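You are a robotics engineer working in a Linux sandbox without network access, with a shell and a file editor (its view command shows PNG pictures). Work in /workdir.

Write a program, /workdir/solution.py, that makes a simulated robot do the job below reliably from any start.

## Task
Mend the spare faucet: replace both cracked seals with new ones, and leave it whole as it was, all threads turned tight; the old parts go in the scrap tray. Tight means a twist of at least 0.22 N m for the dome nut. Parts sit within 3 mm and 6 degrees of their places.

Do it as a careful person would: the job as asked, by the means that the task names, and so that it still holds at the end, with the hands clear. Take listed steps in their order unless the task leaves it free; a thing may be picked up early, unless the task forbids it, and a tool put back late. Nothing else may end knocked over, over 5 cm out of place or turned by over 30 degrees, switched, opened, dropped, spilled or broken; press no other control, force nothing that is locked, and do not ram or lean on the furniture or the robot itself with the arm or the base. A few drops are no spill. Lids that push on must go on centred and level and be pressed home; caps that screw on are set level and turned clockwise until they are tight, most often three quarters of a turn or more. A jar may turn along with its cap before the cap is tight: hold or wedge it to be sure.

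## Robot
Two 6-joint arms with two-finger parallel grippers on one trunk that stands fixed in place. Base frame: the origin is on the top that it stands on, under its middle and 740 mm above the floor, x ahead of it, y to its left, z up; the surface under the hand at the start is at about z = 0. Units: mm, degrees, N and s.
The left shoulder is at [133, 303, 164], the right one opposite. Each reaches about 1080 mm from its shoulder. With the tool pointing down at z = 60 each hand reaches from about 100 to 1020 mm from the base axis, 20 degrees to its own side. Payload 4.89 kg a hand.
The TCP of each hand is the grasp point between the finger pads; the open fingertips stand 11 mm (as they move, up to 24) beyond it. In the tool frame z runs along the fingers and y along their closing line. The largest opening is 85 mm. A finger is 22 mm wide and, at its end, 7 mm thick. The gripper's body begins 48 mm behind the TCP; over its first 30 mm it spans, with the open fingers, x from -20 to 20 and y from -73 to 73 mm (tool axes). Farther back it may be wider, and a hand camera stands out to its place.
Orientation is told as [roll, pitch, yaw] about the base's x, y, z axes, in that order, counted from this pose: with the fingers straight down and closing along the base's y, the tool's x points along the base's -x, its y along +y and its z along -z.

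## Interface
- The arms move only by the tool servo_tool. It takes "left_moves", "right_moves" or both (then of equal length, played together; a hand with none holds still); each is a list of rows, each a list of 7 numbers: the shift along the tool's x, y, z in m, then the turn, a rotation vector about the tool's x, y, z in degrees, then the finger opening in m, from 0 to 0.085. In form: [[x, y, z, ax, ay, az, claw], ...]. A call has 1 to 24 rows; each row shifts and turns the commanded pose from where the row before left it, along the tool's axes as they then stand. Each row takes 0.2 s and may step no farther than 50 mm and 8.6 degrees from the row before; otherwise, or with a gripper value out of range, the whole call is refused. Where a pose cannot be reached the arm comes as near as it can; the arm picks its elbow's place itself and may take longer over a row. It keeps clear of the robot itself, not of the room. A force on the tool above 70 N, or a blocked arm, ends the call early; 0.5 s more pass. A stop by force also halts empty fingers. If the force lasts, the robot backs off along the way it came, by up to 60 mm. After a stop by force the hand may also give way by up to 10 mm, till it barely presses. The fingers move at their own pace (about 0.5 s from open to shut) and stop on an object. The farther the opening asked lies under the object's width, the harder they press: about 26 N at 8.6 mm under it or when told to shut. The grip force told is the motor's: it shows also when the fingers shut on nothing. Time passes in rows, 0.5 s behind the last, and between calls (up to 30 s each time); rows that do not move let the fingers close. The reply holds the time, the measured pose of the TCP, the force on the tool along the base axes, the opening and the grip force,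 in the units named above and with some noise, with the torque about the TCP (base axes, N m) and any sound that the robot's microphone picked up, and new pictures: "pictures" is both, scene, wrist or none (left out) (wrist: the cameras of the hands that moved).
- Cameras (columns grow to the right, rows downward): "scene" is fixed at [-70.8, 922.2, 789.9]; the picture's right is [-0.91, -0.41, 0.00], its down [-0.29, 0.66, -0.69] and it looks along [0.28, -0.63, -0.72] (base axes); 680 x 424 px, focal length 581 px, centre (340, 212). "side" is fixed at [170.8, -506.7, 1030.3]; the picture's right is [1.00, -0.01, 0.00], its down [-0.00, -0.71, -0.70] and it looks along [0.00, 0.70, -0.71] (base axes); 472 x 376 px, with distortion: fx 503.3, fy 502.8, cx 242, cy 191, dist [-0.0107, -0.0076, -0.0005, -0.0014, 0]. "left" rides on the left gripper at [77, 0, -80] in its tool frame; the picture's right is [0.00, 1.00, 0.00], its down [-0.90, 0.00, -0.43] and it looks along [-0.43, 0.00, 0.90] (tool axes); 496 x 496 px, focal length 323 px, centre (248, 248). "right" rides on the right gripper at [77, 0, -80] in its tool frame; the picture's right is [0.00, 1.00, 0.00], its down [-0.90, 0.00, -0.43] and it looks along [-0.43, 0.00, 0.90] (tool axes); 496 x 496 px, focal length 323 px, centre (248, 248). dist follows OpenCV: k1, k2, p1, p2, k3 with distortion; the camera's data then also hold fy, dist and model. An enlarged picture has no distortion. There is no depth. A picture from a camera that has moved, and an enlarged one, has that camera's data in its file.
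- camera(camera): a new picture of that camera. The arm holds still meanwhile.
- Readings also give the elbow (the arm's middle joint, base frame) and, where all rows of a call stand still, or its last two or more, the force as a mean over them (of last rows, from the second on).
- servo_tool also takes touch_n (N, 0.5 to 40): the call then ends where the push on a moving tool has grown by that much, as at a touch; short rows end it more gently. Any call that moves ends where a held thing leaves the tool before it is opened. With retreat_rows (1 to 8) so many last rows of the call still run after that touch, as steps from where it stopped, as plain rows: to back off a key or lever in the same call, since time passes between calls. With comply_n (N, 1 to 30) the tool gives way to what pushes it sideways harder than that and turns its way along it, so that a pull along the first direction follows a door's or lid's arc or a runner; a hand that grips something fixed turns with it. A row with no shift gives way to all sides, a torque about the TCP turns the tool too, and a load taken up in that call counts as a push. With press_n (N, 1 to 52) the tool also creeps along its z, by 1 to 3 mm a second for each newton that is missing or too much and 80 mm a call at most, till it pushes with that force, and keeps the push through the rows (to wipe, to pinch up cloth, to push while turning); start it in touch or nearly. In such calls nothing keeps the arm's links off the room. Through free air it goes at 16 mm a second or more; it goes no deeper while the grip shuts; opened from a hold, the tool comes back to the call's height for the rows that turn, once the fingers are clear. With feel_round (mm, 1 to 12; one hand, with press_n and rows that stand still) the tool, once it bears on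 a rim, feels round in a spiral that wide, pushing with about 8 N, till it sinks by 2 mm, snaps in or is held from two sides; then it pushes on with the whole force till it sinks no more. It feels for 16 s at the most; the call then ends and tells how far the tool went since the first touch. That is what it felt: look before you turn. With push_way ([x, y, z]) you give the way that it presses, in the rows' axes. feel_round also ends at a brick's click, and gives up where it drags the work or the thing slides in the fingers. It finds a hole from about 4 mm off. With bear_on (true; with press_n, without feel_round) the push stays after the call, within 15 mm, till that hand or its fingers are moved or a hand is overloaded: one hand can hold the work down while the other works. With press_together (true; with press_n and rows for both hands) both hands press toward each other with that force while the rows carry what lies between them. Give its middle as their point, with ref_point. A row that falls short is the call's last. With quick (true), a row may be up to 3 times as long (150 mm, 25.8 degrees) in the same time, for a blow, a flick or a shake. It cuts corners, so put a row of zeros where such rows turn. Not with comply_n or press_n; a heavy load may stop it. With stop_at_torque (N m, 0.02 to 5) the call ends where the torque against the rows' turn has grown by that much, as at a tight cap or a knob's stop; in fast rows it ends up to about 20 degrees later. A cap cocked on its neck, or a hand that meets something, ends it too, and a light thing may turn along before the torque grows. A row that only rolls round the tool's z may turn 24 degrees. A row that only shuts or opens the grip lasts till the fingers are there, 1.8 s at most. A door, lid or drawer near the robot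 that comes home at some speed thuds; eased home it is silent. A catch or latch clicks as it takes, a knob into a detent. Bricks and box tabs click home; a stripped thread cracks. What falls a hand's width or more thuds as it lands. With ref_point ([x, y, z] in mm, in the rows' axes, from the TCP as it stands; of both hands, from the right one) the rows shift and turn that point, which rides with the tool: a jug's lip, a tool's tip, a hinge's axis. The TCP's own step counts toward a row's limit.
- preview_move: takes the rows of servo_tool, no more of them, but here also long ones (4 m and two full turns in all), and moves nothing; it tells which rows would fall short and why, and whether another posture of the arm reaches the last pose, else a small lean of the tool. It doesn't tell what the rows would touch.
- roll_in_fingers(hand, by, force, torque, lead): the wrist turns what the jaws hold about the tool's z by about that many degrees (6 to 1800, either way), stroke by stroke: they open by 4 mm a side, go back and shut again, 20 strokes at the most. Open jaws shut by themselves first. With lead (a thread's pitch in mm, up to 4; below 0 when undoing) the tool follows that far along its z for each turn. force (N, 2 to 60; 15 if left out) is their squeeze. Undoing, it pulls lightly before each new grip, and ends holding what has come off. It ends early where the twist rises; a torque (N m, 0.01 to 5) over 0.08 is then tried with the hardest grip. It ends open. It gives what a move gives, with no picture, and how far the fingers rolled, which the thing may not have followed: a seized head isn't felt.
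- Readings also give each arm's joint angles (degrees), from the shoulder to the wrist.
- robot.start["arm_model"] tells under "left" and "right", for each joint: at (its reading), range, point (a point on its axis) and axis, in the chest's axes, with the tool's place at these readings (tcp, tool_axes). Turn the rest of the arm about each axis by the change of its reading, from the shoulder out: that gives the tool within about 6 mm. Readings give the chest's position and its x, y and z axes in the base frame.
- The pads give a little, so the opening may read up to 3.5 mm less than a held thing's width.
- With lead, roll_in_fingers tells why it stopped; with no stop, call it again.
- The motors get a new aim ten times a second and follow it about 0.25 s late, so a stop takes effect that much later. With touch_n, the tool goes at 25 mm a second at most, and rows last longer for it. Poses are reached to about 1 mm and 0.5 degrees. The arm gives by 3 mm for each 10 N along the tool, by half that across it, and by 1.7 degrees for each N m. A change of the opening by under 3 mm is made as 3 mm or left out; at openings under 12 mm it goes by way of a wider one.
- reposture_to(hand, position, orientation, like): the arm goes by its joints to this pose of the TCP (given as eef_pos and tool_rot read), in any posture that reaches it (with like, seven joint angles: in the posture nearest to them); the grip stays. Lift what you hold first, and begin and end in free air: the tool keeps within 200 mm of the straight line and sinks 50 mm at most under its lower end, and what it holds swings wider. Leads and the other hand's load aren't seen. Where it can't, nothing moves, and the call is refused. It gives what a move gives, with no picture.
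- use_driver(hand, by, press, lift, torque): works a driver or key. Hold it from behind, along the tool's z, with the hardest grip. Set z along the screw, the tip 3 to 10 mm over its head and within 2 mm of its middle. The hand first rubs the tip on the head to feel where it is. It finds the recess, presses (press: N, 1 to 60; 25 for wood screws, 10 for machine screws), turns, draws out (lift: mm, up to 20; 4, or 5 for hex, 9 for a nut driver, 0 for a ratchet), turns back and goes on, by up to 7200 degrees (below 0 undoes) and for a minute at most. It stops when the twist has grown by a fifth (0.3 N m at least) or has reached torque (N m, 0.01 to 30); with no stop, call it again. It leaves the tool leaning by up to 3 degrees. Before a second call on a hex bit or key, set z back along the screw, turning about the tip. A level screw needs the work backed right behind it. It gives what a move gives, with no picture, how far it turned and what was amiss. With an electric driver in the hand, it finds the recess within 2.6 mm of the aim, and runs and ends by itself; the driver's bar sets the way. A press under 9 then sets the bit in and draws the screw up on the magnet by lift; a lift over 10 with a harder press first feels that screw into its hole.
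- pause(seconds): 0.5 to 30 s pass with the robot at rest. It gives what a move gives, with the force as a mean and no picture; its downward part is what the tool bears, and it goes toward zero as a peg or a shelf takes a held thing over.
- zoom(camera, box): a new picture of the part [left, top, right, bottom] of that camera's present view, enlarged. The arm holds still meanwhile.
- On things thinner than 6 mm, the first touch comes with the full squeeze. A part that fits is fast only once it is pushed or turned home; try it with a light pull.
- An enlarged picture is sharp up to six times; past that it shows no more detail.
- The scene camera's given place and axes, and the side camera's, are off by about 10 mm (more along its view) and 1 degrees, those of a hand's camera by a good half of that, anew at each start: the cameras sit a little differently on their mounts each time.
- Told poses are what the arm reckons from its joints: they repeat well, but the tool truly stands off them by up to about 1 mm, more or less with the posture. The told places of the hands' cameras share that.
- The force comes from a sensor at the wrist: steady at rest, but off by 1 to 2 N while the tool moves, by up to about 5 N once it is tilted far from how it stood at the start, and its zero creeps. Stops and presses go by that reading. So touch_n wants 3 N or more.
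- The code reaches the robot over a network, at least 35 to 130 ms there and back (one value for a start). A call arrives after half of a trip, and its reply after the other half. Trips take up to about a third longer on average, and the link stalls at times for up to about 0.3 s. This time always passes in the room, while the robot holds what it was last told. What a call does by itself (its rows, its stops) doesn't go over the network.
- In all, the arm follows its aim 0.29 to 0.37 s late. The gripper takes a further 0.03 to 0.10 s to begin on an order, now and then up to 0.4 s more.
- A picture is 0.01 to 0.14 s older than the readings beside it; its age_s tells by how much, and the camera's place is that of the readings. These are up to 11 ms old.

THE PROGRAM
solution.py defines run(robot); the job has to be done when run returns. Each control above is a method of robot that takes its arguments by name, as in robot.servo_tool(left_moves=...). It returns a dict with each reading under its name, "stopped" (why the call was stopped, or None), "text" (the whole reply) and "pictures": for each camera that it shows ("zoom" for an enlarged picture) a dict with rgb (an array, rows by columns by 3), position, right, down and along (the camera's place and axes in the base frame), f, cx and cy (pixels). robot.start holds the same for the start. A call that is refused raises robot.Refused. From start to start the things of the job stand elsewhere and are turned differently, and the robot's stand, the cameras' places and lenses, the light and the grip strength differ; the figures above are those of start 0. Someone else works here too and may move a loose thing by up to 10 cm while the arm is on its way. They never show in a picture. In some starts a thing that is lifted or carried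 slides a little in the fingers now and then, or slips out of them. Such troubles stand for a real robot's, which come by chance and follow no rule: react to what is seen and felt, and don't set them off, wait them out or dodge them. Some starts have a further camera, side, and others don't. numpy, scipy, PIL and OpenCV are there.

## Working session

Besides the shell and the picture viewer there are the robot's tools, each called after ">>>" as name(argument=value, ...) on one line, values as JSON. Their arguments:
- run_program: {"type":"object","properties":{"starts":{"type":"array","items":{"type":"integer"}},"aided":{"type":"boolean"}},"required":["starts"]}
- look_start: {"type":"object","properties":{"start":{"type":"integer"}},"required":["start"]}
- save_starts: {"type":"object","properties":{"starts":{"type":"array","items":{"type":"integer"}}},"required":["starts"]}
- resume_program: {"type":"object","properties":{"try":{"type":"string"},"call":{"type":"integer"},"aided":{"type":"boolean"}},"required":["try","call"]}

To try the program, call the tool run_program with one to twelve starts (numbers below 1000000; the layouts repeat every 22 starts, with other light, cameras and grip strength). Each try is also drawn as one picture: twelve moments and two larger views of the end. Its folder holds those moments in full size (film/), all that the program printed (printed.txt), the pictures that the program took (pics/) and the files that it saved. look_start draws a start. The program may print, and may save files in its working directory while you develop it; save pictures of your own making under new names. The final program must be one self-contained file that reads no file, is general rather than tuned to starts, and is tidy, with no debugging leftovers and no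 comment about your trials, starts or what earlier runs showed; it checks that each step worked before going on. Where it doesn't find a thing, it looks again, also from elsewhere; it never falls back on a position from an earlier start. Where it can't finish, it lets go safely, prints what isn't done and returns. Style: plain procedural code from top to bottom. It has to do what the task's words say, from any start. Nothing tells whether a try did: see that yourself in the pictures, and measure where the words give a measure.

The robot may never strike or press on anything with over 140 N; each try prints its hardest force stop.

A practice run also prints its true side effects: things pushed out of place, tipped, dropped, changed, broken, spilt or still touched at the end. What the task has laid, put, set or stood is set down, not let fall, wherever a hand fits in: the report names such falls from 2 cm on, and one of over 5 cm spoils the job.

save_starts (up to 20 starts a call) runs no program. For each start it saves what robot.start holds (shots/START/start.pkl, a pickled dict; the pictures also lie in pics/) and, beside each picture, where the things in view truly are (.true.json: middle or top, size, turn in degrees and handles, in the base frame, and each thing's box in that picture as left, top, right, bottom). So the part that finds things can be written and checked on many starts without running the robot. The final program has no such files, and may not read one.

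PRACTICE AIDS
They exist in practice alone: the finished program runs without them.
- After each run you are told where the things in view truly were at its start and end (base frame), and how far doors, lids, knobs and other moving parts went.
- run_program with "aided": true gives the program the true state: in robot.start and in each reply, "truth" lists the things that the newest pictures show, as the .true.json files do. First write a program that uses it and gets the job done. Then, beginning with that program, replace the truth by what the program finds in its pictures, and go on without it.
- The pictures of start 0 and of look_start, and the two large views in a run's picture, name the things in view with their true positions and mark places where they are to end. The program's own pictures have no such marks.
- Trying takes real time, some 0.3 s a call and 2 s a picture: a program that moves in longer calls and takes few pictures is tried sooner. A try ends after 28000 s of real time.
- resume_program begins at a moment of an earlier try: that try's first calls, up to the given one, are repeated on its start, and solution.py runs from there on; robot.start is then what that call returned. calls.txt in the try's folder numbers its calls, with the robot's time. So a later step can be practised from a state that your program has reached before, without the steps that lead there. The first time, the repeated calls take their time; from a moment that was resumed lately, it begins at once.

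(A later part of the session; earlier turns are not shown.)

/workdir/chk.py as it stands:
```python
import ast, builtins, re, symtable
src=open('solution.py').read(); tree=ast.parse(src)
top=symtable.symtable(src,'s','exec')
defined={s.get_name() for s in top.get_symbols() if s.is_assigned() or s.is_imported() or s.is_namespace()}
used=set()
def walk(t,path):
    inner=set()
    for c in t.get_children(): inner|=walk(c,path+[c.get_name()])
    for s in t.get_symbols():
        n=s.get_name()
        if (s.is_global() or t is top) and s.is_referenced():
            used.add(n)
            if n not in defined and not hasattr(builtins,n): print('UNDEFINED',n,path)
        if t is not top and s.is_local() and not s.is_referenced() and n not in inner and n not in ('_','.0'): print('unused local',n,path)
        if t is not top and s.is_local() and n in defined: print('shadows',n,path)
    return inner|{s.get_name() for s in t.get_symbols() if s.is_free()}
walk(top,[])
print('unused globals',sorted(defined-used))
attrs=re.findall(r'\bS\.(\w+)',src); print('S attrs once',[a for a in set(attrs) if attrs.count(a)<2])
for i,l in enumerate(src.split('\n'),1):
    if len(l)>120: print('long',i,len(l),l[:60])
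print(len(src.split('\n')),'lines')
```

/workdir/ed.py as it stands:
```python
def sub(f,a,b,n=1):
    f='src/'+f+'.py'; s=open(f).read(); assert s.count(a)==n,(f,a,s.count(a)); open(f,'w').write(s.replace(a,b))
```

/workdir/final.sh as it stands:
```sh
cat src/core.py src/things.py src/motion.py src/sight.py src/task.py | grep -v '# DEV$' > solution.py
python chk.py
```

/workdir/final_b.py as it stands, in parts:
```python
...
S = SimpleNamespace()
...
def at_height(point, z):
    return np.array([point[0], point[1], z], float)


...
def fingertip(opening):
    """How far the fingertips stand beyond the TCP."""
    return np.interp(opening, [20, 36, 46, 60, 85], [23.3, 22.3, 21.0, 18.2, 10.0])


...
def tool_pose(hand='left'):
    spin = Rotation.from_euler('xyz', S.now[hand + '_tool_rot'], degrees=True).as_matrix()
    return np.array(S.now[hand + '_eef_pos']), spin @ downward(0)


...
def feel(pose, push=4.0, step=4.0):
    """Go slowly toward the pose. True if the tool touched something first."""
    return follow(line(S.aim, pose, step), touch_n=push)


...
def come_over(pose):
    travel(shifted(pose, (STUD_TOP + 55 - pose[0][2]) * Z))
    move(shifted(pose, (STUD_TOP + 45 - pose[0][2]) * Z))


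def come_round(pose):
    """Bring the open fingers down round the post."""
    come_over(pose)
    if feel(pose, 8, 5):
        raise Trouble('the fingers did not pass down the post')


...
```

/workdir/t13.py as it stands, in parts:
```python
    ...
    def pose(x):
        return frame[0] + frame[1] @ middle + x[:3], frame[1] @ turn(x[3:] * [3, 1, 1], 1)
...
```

>>> run_program(starts=[208,209,210,233,212,213,214,215,216,217,218,219], aided=false)

```text
start 208: the program ran to its end; ended at 988 s after 598 calls; force stops 0; side effects: none; picture: runs/090_start208/film.png
truly, at the start (base frame, mm): seal middle [86.0, 200.0, 5.0], turned -116.0 degrees; swivel spout middle [226.0, 455.0, 89.0], turned -114.0 degrees; seal middle [183.0, -100.0, 5.0], turned 30.0 degrees; dome nut middle [255.0, 520.0, 115.0], turned -90.0 degrees; cracked seal middle [255.0, 520.0, 97.0], turned -90.0 degrees; fix scrap top [212.0, 274.0, 4.0], turned -41.0 degrees; spares block middle [250.0, 45.0, 10.0], turned -90.0 degrees; leaflet middle [573.0, 263.0, 133.0], turned -80.0 degrees; vent cap middle [315.0, -175.0, 8.0], turned -90.0 degrees
truly, at the end (base frame, mm): seal middle [256.0, 520.0, 97.0], turned -115.0 degrees; swivel spout middle [226.0, 455.0, 89.0], turned -115.0 degrees; seal middle [255.0, 520.0, 49.0], turned -2.0 degrees; dome nut middle [255.0, 520.0, 115.0], turned 104.0 degrees; cracked seal middle [190.0, 286.0, 9.0], turned -136.0 degrees; cracked seal middle [224.0, 256.0, 9.0], turned -45.0 degrees; fix scrap top [212.0, 274.0, 4.0], turned -41.0 degrees; scrap tray middle [212.0, 274.0, 11.0], turned -41.0 degrees; spares block middle [250.0, 45.0, 10.0], turned -90.0 degrees; leaflet middle [573.0, 263.0, 133.0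], turned -80.0 degrees; seedling pot middle [313.0, -335.0, 24.0], turned -90.0 degrees; seedling pot middle [313.0, -255.0, 24.0], turned -90.0 degrees; pot deck middle [435.0, -325.0, 13.0], turned -90.0 degrees; seedling pot middle [240.0, -375.0, 24.0], turned -90.0 degrees; seedling pot middle [240.0, -295.0, 24.0], turned -90.0 degrees; leaflet middle [629.0, -500.0, 133.0], turned -90.0 degrees
The faucet is mended.

start 209: the program ran to its end; ended at 805 s after 453 calls; force stops 0; side effects: none; picture: runs/090_start209/film.png
truly, at the start (base frame, mm): seal middle [345.0, 178.0, 5.0], turned 90.0 degrees; swivel spout middle [226.0, 555.0, 89.0], turned -114.0 degrees; seal middle [392.0, 404.0, 5.0], turned 3.0 degrees; dome nut middle [255.0, 620.0, 115.0], turned -90.0 degrees; cracked seal middle [255.0, 620.0, 97.0], turned -90.0 degrees; leaflet middle [571.0, 325.0, 133.0], turned -96.0 degrees; scrap tray middle [184.0, 312.0, 11.0], turned -84.0 degrees; vent cap middle [315.0, -75.0, 8.0], turned -90.0 degrees; seedling pot middle [313.0, -155.0, 24.0], turned -90.0 degrees
truly, at the end (base frame, mm): seal middle [255.0, 619.0, 49.0], turned 78.0 degrees; swivel spout middle [227.0, 555.0, 89.0], turned -114.0 degrees; seal middle [256.0, 620.0, 97.0], turned -24.0 degrees; dome nut middle [255.0, 620.0, 115.0], turned -176.0 degrees; cracked seal middle [183.0, 339.0, 9.0], turned -48.0 degrees; cracked seal middle [192.0, 294.0, 9.0], turned -69.0 degrees; fix scrap top [184.0, 312.0, 4.0], turned -84.0 degrees; scrap tray middle [184.0, 312.0, 11.0], turned -84.0 degrees; spares block middle [250.0, 145.0, 10.0], turned -90.0 degrees; leaflet middle [571.0, 325.0, 133.0], turned -96.0 degrees; leaflet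 middle [630.0, -400.0, 133.0], turned -90.0 degrees; vent cap middle [315.0, -75.0, 8.0], turned -90.0 degrees; seedling pot middle [313.0, -235.0, 24.0], turned -90.0 degrees; propagator trough middle [270.0, -440.0, 30.0], turned -90.0 degrees; seedling pot middle [240.0, -115.0, 24.0], turned -90.0 degrees; seedling pot middle [240.0, -275.0, 24.0], turned -90.0 degrees
The faucet is mended.

start 210: the program ran to its end; ended at 887 s after 556 calls; force stops 0; side effects: none; picture: runs/090_start210/film.png
truly, at the start (base frame, mm): seal middle [175.0, 320.0, 5.0], turned 129.0 degrees; swivel spout middle [226.0, 455.0, 89.0], turned -114.0 degrees; seal middle [31.0, 171.0, 5.0], turned -10.0 degrees; dome nut middle [255.0, 520.0, 115.0], turned -90.0 degrees; cracked seal middle [255.0, 520.0, 97.0], turned -90.0 degrees; fix scrap top [312.0, 261.0, 4.0], turned -94.0 degrees; spares block middle [250.0, 45.0, 10.0], turned -90.0 degrees; vent cap middle [315.0, -175.0, 8.0], turned -90.0 degrees; seedling pot middle [240.0, -215.0, 24.0], turned -90.0 degrees
truly, at the end (base frame, mm): seal middle [255.0, 520.0, 49.0], turned 5.0 degrees; swivel spout middle [225.0, 456.0, 89.0], turned -115.0 degrees; seal middle [256.0, 520.0, 97.0], turned -94.0 degrees; dome nut middle [255.0, 520.0, 115.0], turned -94.0 degrees; cracked seal middle [319.0, 283.0, 9.0], turned -29.0 degrees; cracked seal middle [316.0, 237.0, 9.0], turned -21.0 degrees; fix scrap top [312.0, 261.0, 4.0], turned -94.0 degrees; scrap tray middle [312.0, 261.0, 11.0], turned -94.0 degrees; leaflet middle [598.0, 294.0, 133.0], turned -84.0 degrees; spares block middle [250.0, 45.0, 10.0], turned -90.0 degrees; seedling pot middle [313.0, -335.0, 24.0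], turned -90.0 degrees; seedling pot middle [313.0, -255.0, 24.0], turned -90.0 degrees; pot deck middle [435.0, -325.0, 13.0], turned -90.0 degrees; seedling pot middle [240.0, -375.0, 24.0], turned -90.0 degrees; seedling pot middle [240.0, -295.0, 24.0], turned -90.0 degrees; leaflet middle [629.0, -500.0, 133.0], turned -90.0 degrees
Trying to scrap the lower cracked seal: the fingers did not pass down the post
The faucet is mended.

start 233: the program ran to its end; ended at 931 s after 531 calls; force stops 0; side effects: none; picture: runs/090_start233/film.png
truly, at the start (base frame, mm): seal middle [170.0, 367.0, 5.0], turned 100.0 degrees; swivel spout middle [226.0, 555.0, 89.0], turned -114.0 degrees; seal middle [235.0, 278.0, 5.0], turned 71.0 degrees; dome nut middle [255.0, 620.0, 115.0], turned -90.0 degrees; cracked seal middle [255.0, 620.0, 97.0], turned -90.0 degrees; fix scrap top [302.0, 415.0, 4.0], turned 36.0 degrees; leaflet middle [516.0, 275.0, 133.0], turned -91.0 degrees; vent cap middle [315.0, -75.0, 8.0], turned -90.0 degrees; spares block middle [250.0, 145.0, 10.0], turned -90.0 degrees; seedling pot middle [313.0, -155.0, 24.0], turned -90.0 degrees
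truly, at the end (base frame, mm): seal middle [255.0, 619.0, 49.0], turned 154.0 degrees; swivel spout middle [227.0, 555.0, 89.0], turned -114.0 degrees; seal middle [256.0, 620.0, 97.0], turned 76.0 degrees; dome nut middle [255.0, 620.0, 115.0], turned -160.0 degrees; cracked seal middle [287.0, 395.0, 9.0], turned -105.0 degrees; cracked seal middle [324.0, 424.0, 9.0], turned 157.0 degrees; fix scrap top [302.0, 415.0, 4.0], turned 36.0 degrees; scrap tray middle [302.0, 415.0, 11.0], turned 36.0 degrees; leaflet middle [516.0, 275.0, 133.0], turned -91.0 degrees; spares block middle [250.0, 145.0, 10.0], turned -90.0 degrees; leaflet middle [630.0, -400.0, 133.0], turned -90.0 degrees; seedling pot middle [313.0, -235.0, 24.0], turned -90.0 degrees; propagator trough middle [270.0, -440.0, 30.0], turned -90.0 degrees; seedling pot middle [240.0, -275.0, 24.0], turned -90.0 degrees; pot deck middle [435.0, -225.0, 13.0], turned -90.0 degrees
Trying to put the spout on: the spout is not in the fingers
The faucet is mended.

start 212: the program ran to its end; ended at 798 s after 472 calls; force stops 0; side effects: none; picture: runs/090_start212/film.png
truly, at the start (base frame, mm): seal middle [212.0, 191.0, 5.0], turned -64.0 degrees; swivel spout middle [226.0, 455.0, 89.0], turned -114.0 degrees; seal middle [346.0, 91.0, 5.0], turned 82.0 degrees; dome nut middle [255.0, 520.0, 115.0], turned -90.0 degrees; cracked seal middle [255.0, 520.0, 97.0], turned -90.0 degrees; fix scrap top [347.0, 335.0, 4.0], turned -90.0 degrees; scrap tray middle [347.0, 335.0, 11.0], turned -90.0 degrees; leaflet middle [552.0, 302.0, 133.0], turned -84.0 degrees; spares block middle [250.0, 45.0, 10.0], turned -90.0 degrees; vent cap middle [315.0, -175.0, 8.0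], turned -90.0 degrees; seedling pot middle [240.0, -215.0, 24.0], turned -90.0 degrees
truly, at the end (base frame, mm): swivel spout middle [225.0, 455.0, 89.0], turned -115.0 degrees; seal middle [256.0, 520.0, 97.0], turned 16.0 degrees; dome nut middle [255.0, 520.0, 115.0], turned -76.0 degrees; cracked seal middle [352.0, 358.0, 9.0], turned -72.0 degrees; cracked seal middle [353.0, 310.0, 9.0], turned -38.0 degrees; fix scrap top [347.0, 335.0, 4.0], turned -90.0 degrees; scrap tray middle [347.0, 335.0, 11.0], turned -90.0 degrees; leaflet middle [552.0, 302.0, 133.0], turned -84.0 degrees; seedling pot middle [313.0, -335.0, 24.0], turned -90.0 degrees; spares block middle [250.0, 45.0, 10.0], turned -90.0 degrees; seedling pot middle [313.0, -255.0, 24.0], turned -90.0 degrees; pot deck middle [435.0, -325.0, 13.0], turned -90.0 degrees; seedling pot middle [240.0, -375.0, 24.0], turned -90.0 degrees; seedling pot middle [240.0, -295.0, 24.0], turned -90.0 degrees; leaflet middle [629.0, -500.0, 133.0], turned -90.0 degrees
The faucet is mended.

start 213: the program ran to its end; ended at 930 s after 531 calls; force stops 1, the hardest at 70 N; side effects: none; picture: runs/090_start213/film.png
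truly, at the start (base frame, mm): seal middle [347.0, 113.0, 5.0], turned -28.0 degrees; swivel spout middle [226.0, 455.0, 89.0], turned -114.0 degrees; seal middle [103.0, 179.0, 5.0], turned -150.0 degrees; dome nut middle [255.0, 520.0, 115.0], turned -90.0 degrees; cracked seal middle [255.0, 520.0, 97.0], turned -90.0 degrees; spares block middle [250.0, 45.0, 10.0], turned -90.0 degrees; leaflet middle [587.0, 252.0, 133.0], turned -99.0 degrees; vent cap middle [315.0, -175.0, 8.0], turned -90.0 degrees; seedling pot middle [240.0, -215.0, 24.0], turned -90.0 degrees; scrap tray middle [164.0, 304.0, 11.0], turned -179.0 degrees
truly, at the end (base frame, mm): seal middle [255.0, 520.0, 49.0], turned -61.0 degrees; swivel spout middle [226.0, 455.0, 89.0], turned -114.0 degrees; seal middle [256.0, 520.0, 97.0], turned 139.0 degrees; dome nut middle [255.0, 520.0, 115.0], turned -126.0 degrees; cracked seal middle [137.0, 300.0, 9.0], turned -59.0 degrees; cracked seal middle [186.0, 299.0, 9.0], turned -18.0 degrees; fix scrap top [164.0, 304.0, 4.0], turned -179.0 degrees; scrap tray middle [164.0, 304.0, 11.0], turned -179.0 degrees; spares block middle [250.0, 45.0, 10.0], turned -90.0 degrees; leaflet middle [587.0, 252.0, 133.0], turned -99.0 degrees; seedling pot middle [313.0, -335.0, 24.0], turned -90.0 degrees; seedling pot middle [313.0, -255.0, 24.0], turned -90.0 degrees; pot deck middle [435.0, -325.0, 13.0], turned -90.0 degrees; seedling pot middle [240.0, -375.0, 24.0], turned -90.0 degrees; seedling pot middle [240.0, -295.0, 24.0], turned -90.0 degrees; leaflet middle [629.0, -500.0, 133.0], turned -90.0 degrees
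The faucet is mended.

start 214: the program ran to its end; ended at 840 s after 525 calls; force stops 0; side effects: none; picture: runs/090_start214/film.png
truly, at the start (base frame, mm): seal middle [323.0, 191.0, 5.0], turned 120.0 degrees; swivel spout middle [226.0, 455.0, 89.0], turned -114.0 degrees; seal middle [162.0, 50.0, 5.0], turned 6.0 degrees; dome nut middle [255.0, 520.0, 115.0], turned -90.0 degrees; cracked seal middle [255.0, 520.0, 97.0], turned -90.0 degrees; fix scrap top [181.0, 221.0, 4.0], turned 165.0 degrees; leaflet middle [550.0, 307.0, 133.0], turned -77.0 degrees; spares block middle [250.0, 45.0, 10.0], turned -90.0 degrees
truly, at the end (base frame, mm): seal middle [256.0, 520.0, 97.0], turned 48.0 degrees; swivel spout middle [225.0, 456.0, 89.0], turned -116.0 degrees; seal middle [255.0, 519.0, 49.0], turned -20.0 degrees; dome nut middle [255.0, 520.0, 115.0], turned 100.0 degrees; cracked seal middle [158.0, 221.0, 9.0], turned 4.0 degrees; cracked seal middle [203.0, 208.0, 9.0], turned -26.0 degrees; fix scrap top [182.0, 221.0, 4.0], turned 165.0 degrees; scrap tray middle [182.0, 221.0, 11.0], turned 165.0 degrees; spares block middle [250.0, 45.0, 10.0], turned -90.0 degrees; leaflet middle [550.0, 307.0, 133.0], turned -77.0 degrees; seedling pot middle [313.0, -335.0, 24.0], turned -90.0 degrees; seedling pot middle [313.0, -255.0, 24.0], turned -90.0 degrees; pot deck middle [435.0, -325.0, 13.0], turned -90.0 degrees; seedling pot middle [240.0, -375.0, 24.0], turned -90.0 degrees; seedling pot middle [240.0, -295.0, 24.0], turned -90.0 degrees; leaflet middle [629.0, -500.0, 133.0], turned -90.0 degrees
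Trying to put the dome nut on: the nut is not in the fingers
The faucet is mended.

start 215: the program ran to its end; ended at 822 s after 460 calls; force stops 0; side effects: none; picture: runs/090_start215/film.png
truly, at the start (base frame, mm): seal middle [140.0, 133.0, 5.0], turned 69.0 degrees; swivel spout middle [226.0, 555.0, 89.0], turned -114.0 degrees; seal middle [390.0, 116.0, 5.0], turned 90.0 degrees; dome nut middle [255.0, 620.0, 115.0], turned -90.0 degrees; cracked seal middle [255.0, 620.0, 97.0], turned -90.0 degrees; fix scrap top [229.0, 354.0, 4.0], turned -56.0 degrees; leaflet middle [564.0, 327.0, 133.0], turned -94.0 degrees; vent cap middle [315.0, -75.0, 8.0], turned -90.0 degrees; spares block middle [250.0, 145.0, 10.0], turned -90.0 degrees; seedling pot middle [313.0, -155.0, 24.0], turned -90.0 degrees; seedling pot middle [240.0, -115.0, 24.0], turned -90.0 degrees; pot deck middle [435.0, -225.0, 13.0], turned -90.0 degrees
truly, at the end (base frame, mm): seal middle [256.0, 620.0, 97.0], turned 46.0 degrees; swivel spout middle [227.0, 555.0, 89.0], turned -114.0 degrees; seal middle [255.0, 619.0, 49.0], turned 75.0 degrees; dome nut middle [255.0, 620.0, 115.0], turned -175.0 degrees; cracked seal middle [221.0, 376.0, 9.0], turned -130.0 degrees; cracked seal middle [248.0, 336.0, 9.0], turned -130.0 degrees; fix scrap top [230.0, 354.0, 4.0], turned -56.0 degrees; scrap tray middle [230.0, 354.0, 11.0], turned -56.0 degrees; spares block middle [250.0, 145.0, 10.0], turned -90.0 degrees; leaflet middle [564.0, 327.0, 133.0], turned -94.0 degrees; leaflet middle [630.0, -400.0, 133.0], turned -90.0 degrees; seedling pot middle [313.0, -235.0, 24.0], turned -90.0 degrees; propagator trough middle [270.0, -440.0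, 30.0], turned -90.0 degrees; seedling pot middle [240.0, -275.0, 24.0], turned -90.0 degrees; vent cap middle [315.0, -75.0, 8.0], turned -90.0 degrees; pot deck middle [435.0, -225.0, 13.0], turned -90.0 degrees
The faucet is mended.

start 216: the program ran to its end; ended at 799 s after 454 calls; force stops 0; side effects: none; picture: runs/090_start216/film.png
truly, at the start (base frame, mm): seal middle [340.0, 251.0, 5.0], turned -21.0 degrees; swivel spout middle [226.0, 555.0, 89.0], turned -114.0 degrees; seal middle [104.0, 144.0, 5.0], turned 166.0 degrees; dome nut middle [255.0, 620.0, 115.0], turned -90.0 degrees; cracked seal middle [255.0, 620.0, 97.0], turned -90.0 degrees; fix scrap top [199.0, 324.0, 4.0], turned 41.0 degrees; leaflet middle [572.0, 332.0, 133.0], turned -102.0 degrees; vent cap middle [315.0, -75.0, 8.0], turned -90.0 degrees; seedling pot middle [313.0, -155.0, 24.0], turned -90.0 degrees; spares block middle [250.0, 145.0, 10.0], turned -90.0 degrees; seedling pot middle [240.0, -115.0, 24.0], turned -90.0 degrees; scrap tray middle [199.0, 324.0, 11.0], turned 41.0 degrees; seedling pot middle [240.0, -195.0, 24.0], turned -90.0 degrees; seedling pot middle [313.0, -235.0, 24.0], turned -90.0 degrees; pot deck middle [435.0, -225.0, 13.0], turned -90.0 degrees
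truly, at the end (base frame, mm): seal middle [255.0, 619.0, 49.0], turned -40.0 degrees; swivel spout middle [227.0, 554.0, 89.0], turned -114.0 degrees; seal middle [256.0, 620.0, 97.0], turned 136.0 degrees; dome nut middle [255.0, 620.0, 115.0], turned -175.0 degrees; cracked seal middle [186.0, 308.0, 9.0], turned -77.0 degrees; cracked seal middle [219.0, 339.0, 9.0], turned -62.0 degrees; fix scrap top [201.0, 324.0, 4.0], turned 41.0 degrees; scrap tray middle [201.0, 324.0, 11.0], turned 41.0 degrees; spares block middle [250.0, 145.0, 10.0], turned -90.0 degrees; leaflet middle [572.0, 332.0, 133.0], turned -102.0 degrees; leaflet middle [630.0, -400.0, 133.0], turned -90.0 degrees; vent cap middle [315.0, -75.0, 8.0], turned -90.0 degrees; seedling pot middle [313.0, -235.0, 24.0], turned -90.0 degrees; propagator trough middle [270.0, -440.0, 30.0], turned -90.0 degrees; seedling pot middle [240.0, -275.0, 24.0], turned -90.0 degrees; seedling pot middle [240.0, -115.0, 24.0], turned -90.0 degrees
The faucet is mended.

start 217: the program ran to its end; ended at 974 s after 573 calls; force stops 0; side effects: none; picture: runs/090_start217/film.png
truly, at the start (base frame, mm): seal middle [207.0, 427.0, 5.0], turned 160.0 degrees; swivel spout middle [226.0, 555.0, 89.0], turned -114.0 degrees; seal middle [259.0, 300.0, 5.0], turned 120.0 degrees; dome nut middle [255.0, 620.0, 115.0], turned -90.0 degrees; cracked seal middle [255.0, 620.0, 97.0], turned -90.0 degrees; fix scrap top [141.0, 181.0, 4.0], turned 89.0 degrees; vent cap middle [315.0, -75.0, 8.0], turned -90.0 degrees; pot deck middle [435.0, -225.0, 13.0], turned -90.0 degrees; seedling pot middle [313.0, -155.0, 24.0], turned -90.0 degrees; seedling pot middle [240.0, -115.0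, 24.0], turned -90.0 degrees
truly, at the end (base frame, mm): seal middle [256.0, 620.0, 97.0], turned 82.0 degrees; swivel spout middle [228.0, 554.0, 89.0], turned -113.0 degrees; dome nut middle [255.0, 620.0, 115.0], turned 173.0 degrees; cracked seal middle [146.0, 203.0, 9.0], turned -77.0 degrees; cracked seal middle [148.0, 157.0, 9.0], turned -64.0 degrees; fix scrap top [141.0, 181.0, 4.0], turned 89.0 degrees; scrap tray middle [141.0, 181.0, 11.0], turned 89.0 degrees; spares block middle [250.0, 145.0, 10.0], turned -90.0 degrees; seedling pot middle [240.0, -115.0, 24.0], turned -90.0 degrees; vent cap middle [315.0, -75.0, 8.0], turned -90.0 degrees; leaflet middle [630.0, -400.0, 133.0], turned -90.0 degrees; seedling pot middle [313.0, -235.0, 24.0], turned -90.0 degrees; seedling pot middle [313.0, -155.0, 24.0], turned -90.0 degrees; seedling pot middle [240.0, -195.0, 24.0], turned -90.0 degrees; propagator trough middle [270.0, -440.0, 30.0], turned -90.0 degrees; seedling pot middle [240.0, -275.0, 24.0], turned -90.0 degrees
Trying to put the dome nut on: the nut is not in the fingers
The faucet is mended.

start 218: the program ran to its end; ended at 953 s after 601 calls; force stops 0; side effects: none; picture: runs/090_start218/film.png
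truly, at the start (base frame, mm): seal middle [365.0, 87.0, 5.0], turned -174.0 degrees; swivel spout middle [226.0, 455.0, 89.0], turned -114.0 degrees; seal middle [167.0, 227.0, 5.0], turned 115.0 degrees; dome nut middle [255.0, 520.0, 115.0], turned -90.0 degrees; cracked seal middle [255.0, 520.0, 97.0], turned -90.0 degrees; fix scrap top [288.0, 204.0, 4.0], turned -23.0 degrees; spares block middle [250.0, 45.0, 10.0], turned -90.0 degrees; vent cap middle [315.0, -175.0, 8.0], turned -90.0 degrees; leaflet middle [572.0, 330.0, 133.0], turned -84.0 degrees; scrap tray middle [288.0, 204.0, 11.0], turned -23.0 degrees; seedling pot middle [240.0, -215.0, 24.0], turned -90.0 degrees; seedling pot middle [313.0, -255.0, 24.0], turned -90.0 degrees
truly, at the end (base frame, mm): seal middle [255.0, 520.0, 97.0], turned 119.0 degrees; swivel spout middle [225.0, 455.0, 89.0], turned -115.0 degrees; dome nut middle [255.0, 520.0, 115.0], turned 109.0 degrees; cracked seal middle [265.0, 207.0, 9.0], turned -75.0 degrees; cracked seal middle [308.0, 188.0, 9.0], turned -22.0 degrees; fix scrap top [288.0, 204.0, 4.0], turned -22.0 degrees; scrap tray middle [288.0, 204.0, 11.0], turned -22.0 degrees; spares block middle [250.0, 45.0, 10.0], turned -90.0 degrees; leaflet middle [572.0, 330.0, 133.0], turned -84.0 degrees; seedling pot middle [313.0, -335.0, 24.0], turned -90.0 degrees; seedling pot middle [313.0, -255.0, 24.0], turned -90.0 degrees; pot deck middle [435.0, -325.0, 13.0], turned -90.0 degrees; seedling pot middle [240.0, -375.0, 24.0], turned -90.0 degrees; seedling pot middle [240.0, -295.0, 24.0], turned -90.0 degrees; leaflet middle [630.0, -500.0, 133.0], turned -90.0 degrees
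Trying to put the dome nut on: the nut is not in the fingers
The faucet is mended.

start 219: the program ran to its end; ended at 911 s after 495 calls; force stops 0; side effects: none; picture: runs/090_start219/film.png
truly, at the start (base frame, mm): seal middle [97.0, 91.0, 5.0], turned 124.0 degrees; swivel spout middle [226.0, 455.0, 89.0], turned -114.0 degrees; seal middle [214.0, -73.0, 5.0], turned 0.0 degrees; dome nut middle [255.0, 520.0, 115.0], turned -90.0 degrees; cracked seal middle [255.0, 520.0, 97.0], turned -90.0 degrees; fix scrap top [226.0, 246.0, 4.0], turned -151.0 degrees; leaflet middle [455.0, 307.0, 133.0], turned -93.0 degrees; spares block middle [250.0, 45.0, 10.0], turned -90.0 degrees; scrap tray middle [226.0, 246.0, 11.0], turned -151.0 degrees; vent cap middle [315.0, -175.0, 8.0], turned -90.0 degrees; seedling pot middle [240.0, -215.0, 24.0], turned -90.0 degrees; seedling pot middle [313.0, -255.0, 24.0], turned -90.0 degrees
truly, at the end (base frame, mm): seal middle [256.0, 520.0, 97.0], turned 58.0 degrees; swivel spout middle [225.0, 455.0, 89.0], turned -115.0 degrees; dome nut middle [255.0, 520.0, 115.0], turned 159.0 degrees; cracked seal middle [208.0, 229.0, 9.0], turned -90.0 degrees; cracked seal middle [249.0, 252.0, 9.0], turned -32.0 degrees; fix scrap top [226.0, 245.0, 4.0], turned -151.0 degrees; scrap tray middle [226.0, 245.0, 11.0], turned -151.0 degrees; leaflet middle [455.0, 307.0, 133.0], turned -93.0 degrees; spares block middle [250.0, 45.0, 10.0], turned -90.0 degrees; seedling pot middle [313.0, -335.0, 24.0], turned -90.0 degrees; seedling pot middle [313.0, -255.0, 24.0], turned -90.0 degrees; pot deck middle [435.0, -325.0, 13.0], turned -90.0 degrees; seedling pot middle [240.0, -375.0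, 24.0], turned -90.0 degrees; seedling pot middle [240.0, -295.0, 24.0], turned -90.0 degrees; leaflet middle [630.0, -500.0, 133.0], turned -90.0 degrees
The faucet is mended.
```

```bash
cd /workdir; ls runs/090_start213; grep -n -i "stop\|70" runs/090_start213/calls.txt | head -20; sed -n 1,5p runs/090_start213/calls.txt | cut -c1-200; grep -h -B3 -A3 "above 70\|force on the tool [^c]" runs/08*/trace.txt | cut -c1-260 | head -60
```

```text
calls.txt
film
film.png
pics
printed.txt
solution.py
33:33 70.0 s servo_tool
34:34 70.2 s camera
70:70 136.4 s servo_tool
85:85 170.9 s servo_tool
153:153 270.3 s servo_tool
170:170 296.8 s servo_tool
209:209 370.3 s servo_tool
262:262 470.1 s servo_tool
270:270 483.7 s servo_tool
370:370 652.9 s servo_tool
383:383 670.1 s servo_tool
400:400 700.9 s servo_tool
401:401 702.1 s servo_tool
402:402 704.3 s servo_tool
403:403 705.3 s servo_tool
404:404 707.2 s servo_tool
405:405 709.5 s servo_tool
441:441 770.0 s servo_tool
470:470 826.9 s servo_tool
497:497 870.7 s servo_tool
1 3.4 s servo_tool
2 4.6 s servo_tool
3 7.8 s servo_tool
4 7.9 s camera
5 10.4 s servo_tool
274.4 p[255.6, 620.2, 114.7] r[0.2, -0.1, -120.1] F[0.2, -0.5, 0.6] T[0.08, 0.04, 0.0] w46.0/0.1 q-74.4 e[-0.1, 0.3, 0.1] {'touch_n': 8} 
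276.1 p[255.6, 620.4, 116.0] r[0.0, 0.0, -120.0] F[1.1, -1.0, 4.0] T[0.06, 0.19, 0.0] w36.0/43.4 q-74.3 e[-0.1, 0.5, 1.4]  
277.2 p[255.5, 620.3, 123.4] r[0.1, 0.0, -120.1] F[0.0, -0.3, -0.3] T[0.04, 0.01, -0.02] w36.0/43.6 q-74.4 e[-0.2, 0.4, -0.1] {'touch_n': 40} 
280.0 p[255.6, 620.2, 137.5] r[0.1, 0.0, -120.2] F[0.1, -0.5, -1.1] T[-0.02, -0.05, -0.11] w24.8/44.1 q-74.4 e[-0.1, 0.3, -10.0]  stopped in row 9 (left hand): the force on the tool passed its limit a | stops so far: 1, the hardest at 70 N
281.8 p[255.5, 620.5, 170.7] r[0.2, -0.2, -120.1] F[0.8, -0.2, -0.5] T[0.03, 0.11, -0.03] w17.2/41.8 q-74.4 e[-0.1, 0.3, 0.2]   | stops so far: 1, the hardest at 70 N
# tray lean 12.00
285.0 p[252.3, 337.2, 84.4] r[0.0, -12.1, 179.9] F[0.7, -0.1, 0.5] T[0.04, 0.06, 0.01] w17.2/41.8 q-12.7 e[-0.1, -0.3, -0.6]   | stops so far: 1, the hardest at 70 N
--
324.1 p[255.8, 520.9, 114.7] r[0.1, 0.0, 135.0] F[0.5, 0.4, 0.3] T[-0.03, 0.07, 0.02] w46.0/0.1 q-64.6 e[0.5, 1.0, 0.1] {'touch_n': 8} 
325.2 p[255.8, 520.3, 115.5] r[0.1, -0.1, 135.0] F[0.1, -0.6, 2.5] T[-0.06, 0.06, 0.02] w35.6/32.6 q-64.5 e[0.5, 0.4, 0.9]  
326.3 p[255.6, 520.5, 123.7] r[0.1, 0.0, 135.0] F[0.0, 1.1, -0.3] T[-0.14, -0.01, -0.01] w35.6/33.1 q-64.6 e[0.3, 0.6, 0.2] {'touch_n': 40} 
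328.7 p[255.1, 520.8, 139.2] r[0.4, -0.1, 135.0] F[0.2, -0.3, 2.6] T[-0.11, 0.1, -0.01] w16.8/32.9 q-64.6 e[-0.2, 0.9, -8.3]  stopped in row 8 (left hand): the force on the tool passed its limit a | stops so far: 1, the hardest at 70 N
329.6 p[255.0, 520.6, 169.3] r[0.4, 0.0, 135.0] F[0.7, 1.0, -0.7] T[-0.15, 0.1, -0.02] w16.8/32.6 q-64.6 e[-0.1, -0.2, -1.2]   | stops so far: 1, the hardest at 70 N
# tray lean 12.00
331.0 p[274.5, 467.6, 154.6] r[2.2, -0.8, 135.1] F[0.1, 1.4, -0.1] T[-0.21, 0.01, 0.0] w16.8/33.1 q-48.7 e[-0.0, -0.2, -0.6]   | stops so far: 1, the hardest at 70 N
```

```bash
cd /workdir && grep -l "did not pass down the post" runs/*/printed.txt | tr '\n' ' '; echo; for f in $(grep -l "did not pass down the post" runs/0[6-8]*/trace.txt); do echo $f; grep -B5 -A1 "did not pass down the post" $f | cut -c1-230 | head -16; done
```

```text
runs/074_start147/printed.txt runs/086_start175/printed.txt runs/090_start210/printed.txt 
runs/074_start147/trace.txt
# in tray [[187.1, 300.9, 0.0]]
742.9 p[207.8, 294.3, 165.0] r[0.1, -4.4, 165.0] F[0.9, -0.2, -0.7] T[0.04, 0.13, -0.02] w46.0/0.0 q-1.3 e[-0.1, 0.8, 0.2]  
747.5 p[254.7, 520.5, 170.0] r[1.4, -1.6, 165.3] F[0.9, -0.1, -0.7] T[0.03, 0.12, -0.01] w46.0/0.1 q-63.2 e[-0.1, 0.8, -0.5]  
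748.4 p[254.4, 520.1, 159.5] r[1.3, -1.6, 165.3] F[0.6, -0.3, -0.2] T[0.06, 0.08, 0.0] w46.0/0.1 q-63.4 e[-0.4, 0.4, -1.0]  
751.5 p[254.3, 520.2, 109.8] r[1.5, -1.5, 165.3] F[0.8, 0.4, 1.1] T[-0.02, 0.1, 0.01] w46.0/0.0 q-63.4 e[-0.5, 0.5, 43.2] {'touch_n': 8} stopped in row 13 (left hand): the force on the tool changed by as muc
# TROUBLE the fingers did not pass down the post [254.3, 520.2, 109.8]
752.6 p[255.5, 520.7, 159.6] r[1.2, -1.5, 165.3] F[0.7, -0.1, -0.7] T[0.03, 0.11, -0.02] w46.0/0.1 q-63.1 e[-0.4, -0.4, -0.2]  
--
# in tray [[186.1, 300.9, 0.0]]
793.6 p[206.1, 293.7, 164.8] r[-0.1, -4.5, 165.2] F[0.3, -0.3, 0.0] T[0.04, 0.04, 0.01] w46.0/0.1 q-0.8 e[0.4, -0.0, 0.0]  
798.3 p[255.3, 519.3, 170.9] r[-0.1, -2.0, -150.3] F[0.8, 0.0, -0.2] T[0.0, 0.11, -0.01] w46.0/0.1 q-63.1 e[0.5, -0.4, 0.4]  
799.1 p[255.2, 519.4, 160.1] r[-0.1, -2.0, -149.8] F[0.9, 0.0, 0.1] T[0.0, 0.12, 0.01] w46.0/0.1 q-63.1 e[0.4, -0.3, -0.4]  
802.3 p[255.5, 519.4, 110.0] r[0.0, -2.0, -149.8] F[1.4, 0.2, 1.9] T[-0.02, 0.09, 0.01] w46.0/0.2 q-63.2 e[0.7, -0.3, 42.5] {'touch_n': 8} stopped in row 13 (left hand): the force on the tool changed by as muc
# TROUBLE the fingers did not pass down the post [255.5, 519.4, 110.0]
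803.4 p[256.5, 519.9, 159.9] r[-0.2, -1.9, -149.8] F[1.0, -0.1, -0.3] T[0.03, 0.13, -0.03] w46.0/0.1 q-62.8 e[-0.5, -0.4, -0.1]  
--
```

```bash
cd /workdir && grep -oh "the hardest at [0-9]* N" runs/*/trace.txt | sort | uniq -c; ls runs/090_start210/pics | tr '\n' ' ' | cut -c1-1500; echo; awk '$2>330 && $2<480' runs/090_start210/calls.txt | awk '{printf "%s:%s%s ", $1,$2,($4=="camera"?"C":"")}'; echo; ls runs/090_start210/film
```

```text
   2998 the hardest at 70 N
    481 the hardest at 98 N
000_left.json 000_left.png 000_right.json 000_right.png 000_scene.json 000_scene.png 000_side.json 000_side.png 014_left.json 014_left.png 016_left.json 016_left.png 019_left.json 019_left.png 021_left.json 021_left.png 024_left.json 024_left.png 026_left.json 026_left.png 029_left.json 029_left.png 032_left.json 032_left.png 034_left.json 034_left.png 037_left.json 037_left.png 039_left.json 039_left.png 043_left.json 043_left.png 047_left.json 047_left.png 050_left.json 050_left.png 052_left.json 052_left.png 054_left.json 054_left.png 217_left.json 217_left.png 219_left.json 219_left.png 222_left.json 222_left.png 259_left.json 259_left.png 261_left.json 261_left.png 263_left.json 263_left.png 279_left.json 279_left.png 281_left.json 281_left.png 283_left.json 283_left.png 302_left.json 302_left.png 304_left.json 304_left.png 307_left.json 307_left.png 310_left.json 310_left.png 327_left.json 327_left.png 329_left.json 329_left.png 331_left.json 331_left.png 334_left.json 334_left.png 355_left.json 355_left.png 358_left.json 358_left.png 360_left.json 360_left.png 363_left.json 363_left.png 387_left.json 387_left.png 389_left.json 389_left.png 391_left.json 391_left.png 395_left.json 395_left.png 412_left.json 412_left.png 415_left.json 415_left.png 417_left.json 417_left.png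 420_left.json 420_left.png 441_left.json 441_left.png 443_left.json 443_left.png 445_left.json 445_left.png 448_left.json 448_left.png 604_left.json 604_left.png 606_left.json 606_left.png 608_left.js

209:330.4 210:332.0 211:333.5 212:337.7 213:338.6 214:342.1 215:343.1 216:344.8 217:346.1 218:347.1 219:348.2 220:349.2 221:353.5 222:353.6C 223:355.5 224:355.6C 225:357.7 226:357.7C 227:359.3 228:364.1 229:364.9 230:369.8 231:370.9 232:372.3 233:373.8 234:374.7 235:375.7 236:380.9 237:381.8 238:383.0 239:385.9 240:386.0C 241:387.9 242:387.9C 243:390.0 244:390.1C 245:391.6 246:396.4 247:397.2 248:401.6 249:403.3 250:406.4 251:408.7 252:409.5 253:413.7 254:414.7 255:416.2 256:418.0 257:419.5 258:420.4 259:421.4 260:422.5 261:425.1 262:425.2C 263:427.4 264:427.4C 265:432.6 266:432.7C 267:433.9 268:435.9 269:436.0C 270:437.1 271:438.6 272:441.1 273:442.0 274:443.0 275:444.3 276:447.8 277:448.9 278:450.4 279:452.2 280:453.2 281:454.1 282:455.1 283:456.2 284:459.4 285:459.5C 286:461.9 287:461.9C 288:464.2 289:464.3C 290:466.0 291:467.5 292:467.6C 293:468.7 294:470.3 295:472.8 296:473.7 297:474.8 298:476.0 
00_0s.png
01_35s.png
02_82s.png
03_106s.png
04_153s.png
05_210s.png
06_292s.png
07_406s.png
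08_566s.png
09_667s.png
10_785s.png
11_887s.png
```

View /workdir/runs/090_start210/film.png

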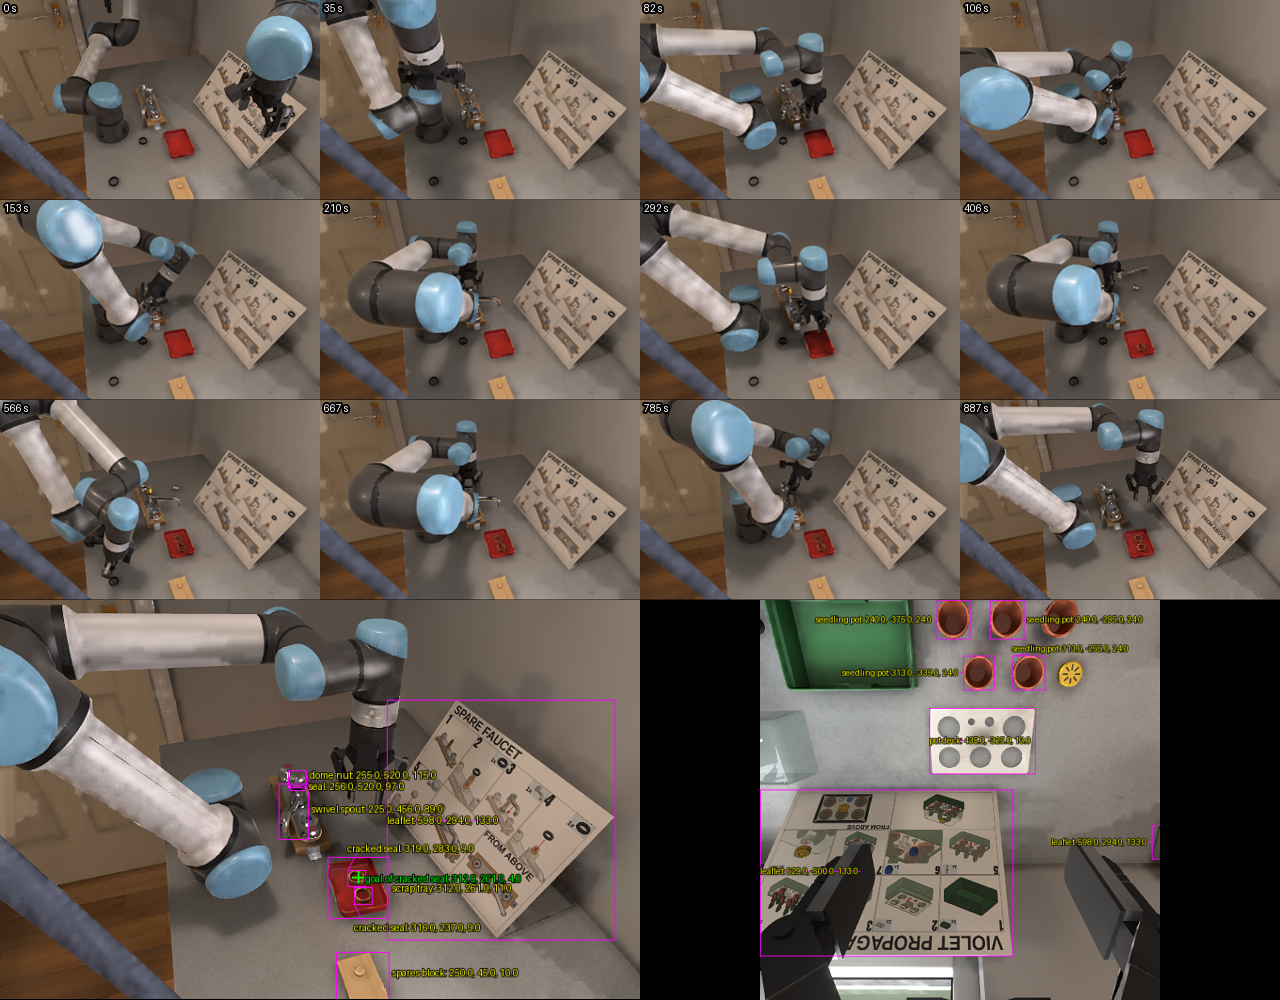

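```bash
cd /workdir && for f in $(grep -l "hardest at 98" runs/*/trace.txt); do echo $f; grep -m1 -B4 "hardest at 98" $f | cut -c1-250; done
cat > solution.py <<'EOF'
import numpy as np
def show(r):
    print(r['time_s'], r['left_eef_pos'], r['left_tool_rot'], r['left_ft_force'], r['left_torque'], r['left_gripper_width'], r['stopped'])
def run(robot):
    show({**robot.start, 'stopped': robot.start.get('stopped')})
    r = robot.camera(camera='left')
    show(robot.pause(seconds=0.5))
EOF
```

```text
runs/068_start119/trace.txt
432.2 p[255.3, 519.0, 67.1] r[-1.8, 0.9, -29.8] F[-0.7, 0.1, 0.7] T[-0.01, -0.09, 0.02] w45.5/0.0 q-63.2 e[-0.1, -0.6, 0.5] {'touch_n': 8}  | stops so far: 1, the hardest at 70 N
434.0 p[255.6, 519.2, 67.5] r[-1.6, 0.9, -29.8] F[-1.1, -0.6, 3.6] T[0.04, -0.06, 0.02] w35.1/42.6 q-63.2 e[0.2, -0.4, 0.9]   | stops so far: 1, the hardest at 70 N
436.3 p[255.5, 519.5, 99.7] r[-0.6, 0.9, -29.4] F[1.3, 2.0, -0.9] T[-0.75, 0.48, 0.01] w24.9/42.4 q-63.3 e[0.1, -0.1, -27.8]  stopped in row 8 (left hand): the force on the tool passed its limit a | stops so far: 2, the hardest at 70 N
# TROUBLE the hand met something [255.5, 519.5, 99.7]
437.9 p[255.5, 519.6, 99.8] r[-0.4, 0.8, -29.3] F[-1.8, -1.1, -1.4] T[0.96, -0.87, 0.27] w24.9/42.7 q-63.5 e[0.0, 0.1, -85.7]  stopped in row 5 (left hand): the force on the tool passed its limit a | stops so far: 3, the hardest at 98 N
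```

>>> resume_program(try="runs/090_start210", call=230)

```text
start 210: the program ran to its end; ended at 371 s after 2 calls; force stops 0; side effects: none; picture: runs/091_start210/film.png
truly, at the start (base frame, mm): seal middle [175.0, 320.0, 5.0], turned 129.0 degrees; swivel spout middle [226.0, 455.0, 89.0], turned -114.0 degrees; seal middle [31.0, 171.0, 5.0], turned -10.0 degrees; dome nut middle [255.0, 520.0, 115.0], turned -90.0 degrees; cracked seal middle [255.0, 520.0, 97.0], turned -90.0 degrees; fix scrap top [312.0, 261.0, 4.0], turned -94.0 degrees; spares block middle [250.0, 45.0, 10.0], turned -90.0 degrees; vent cap middle [315.0, -175.0, 8.0], turned -90.0 degrees; seedling pot middle [240.0, -215.0, 24.0], turned -90.0 degrees
truly, at the end (base frame, mm): seal middle [175.0, 320.0, 5.0], turned 129.0 degrees; swivel spout middle [462.0, 746.0, 28.0], turned 0.0 degrees; seal middle [31.0, 171.0, 5.0], turned -10.0 degrees; dome nut middle [428.0, 620.0, 14.0], turned -49.0 degrees; cracked seal middle [255.0, 520.0, 49.0], turned -72.0 degrees; cracked seal middle [316.0, 238.0, 9.0], turned -21.0 degrees; fix scrap top [312.0, 261.0, 4.0], turned -94.0 degrees; scrap tray middle [312.0, 261.0, 11.0], turned -94.0 degrees; leaflet middle [598.0, 294.0, 133.0], turned -84.0 degrees; seedling pot middle [313.0, -335.0, 24.0], turned -90.0 degrees; seedling pot middle [313.0, -255.0, 24.0], turned -90.0 degrees; pot deck middle [435.0, -325.0, 13.0], turned -90.0 degrees; seedling pot middle [240.0, -375.0, 24.0], turned -90.0 degrees; seedling pot middle [240.0, -295.0, 24.0], turned -90.0 degrees; leaflet middle [629.0, -500.0, 133.0], turned -90.0 degrees
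369.8 [256.0, 520.1, 66.9] [-0.9, 1.8, 0.1] [0.4, -0.1, 1.4] [0.02, 0.07, 0.01] 46.4 stopped in row 19 (left hand): the force on the tool changed by as much as was asked; the commanded pose now lies on the row's line, as far along as the tool got
370.9 [256.0, 520.1, 66.9] [-0.9, 1.8, 0.1] [0.8, 0.1, 0.5] [0.0, 0.12, 0.0] 46.4 None
```

```bash
cd /workdir && cat > e2.py <<'EOF'
from ed import sub
sub('task', '''def come_round(pose):
    """Bring the open fingers down round the post."""
    come_over(pose)
    if feel(pose, 8, 5):
''', '''def come_round(pose, slack=-np.inf):
    """Bring the open fingers down round the post. They may touch down within the slack above the pose."""
    come_over(pose)
    if feel(pose, 8, 5) and tool_pose()[0][2] > pose[0][2] + slack:
''')
sub('task', "come_round((at_height(S.post, max(foot, seat) + 0.3 + fingertip(36)), axes))", "come_round((at_height(S.post, max(foot, seat) + 0.3 + fingertip(36)), axes), slack=1.5)")
EOF
python e2.py && sh final.sh | grep -v "unused local"; cp solution.py final_c.py; diff final_b.py final_c.py; awk 'length>120' solution.py | wc -l
```

```text
unused globals ['run']
S attrs once []
1866 lines
1211,1212c1211,1212
< def come_round(pose):
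<     """Bring the open fingers down round the post."""
---
> def come_round(pose, slack=-np.inf):
>     """Bring the open fingers down round the post. They may touch down within the slack above the pose."""
1214c1214
<     if feel(pose, 8, 5):
---
>     if feel(pose, 8, 5) and tool_pose()[0][2] > pose[0][2] + slack:
1736c1736
<     come_round((at_height(S.post, max(foot, seat) + 0.3 + fingertip(36)), axes))
---
>     come_round((at_height(S.post, max(foot, seat) + 0.3 + fingertip(36)), axes), slack=1.5)
0
```

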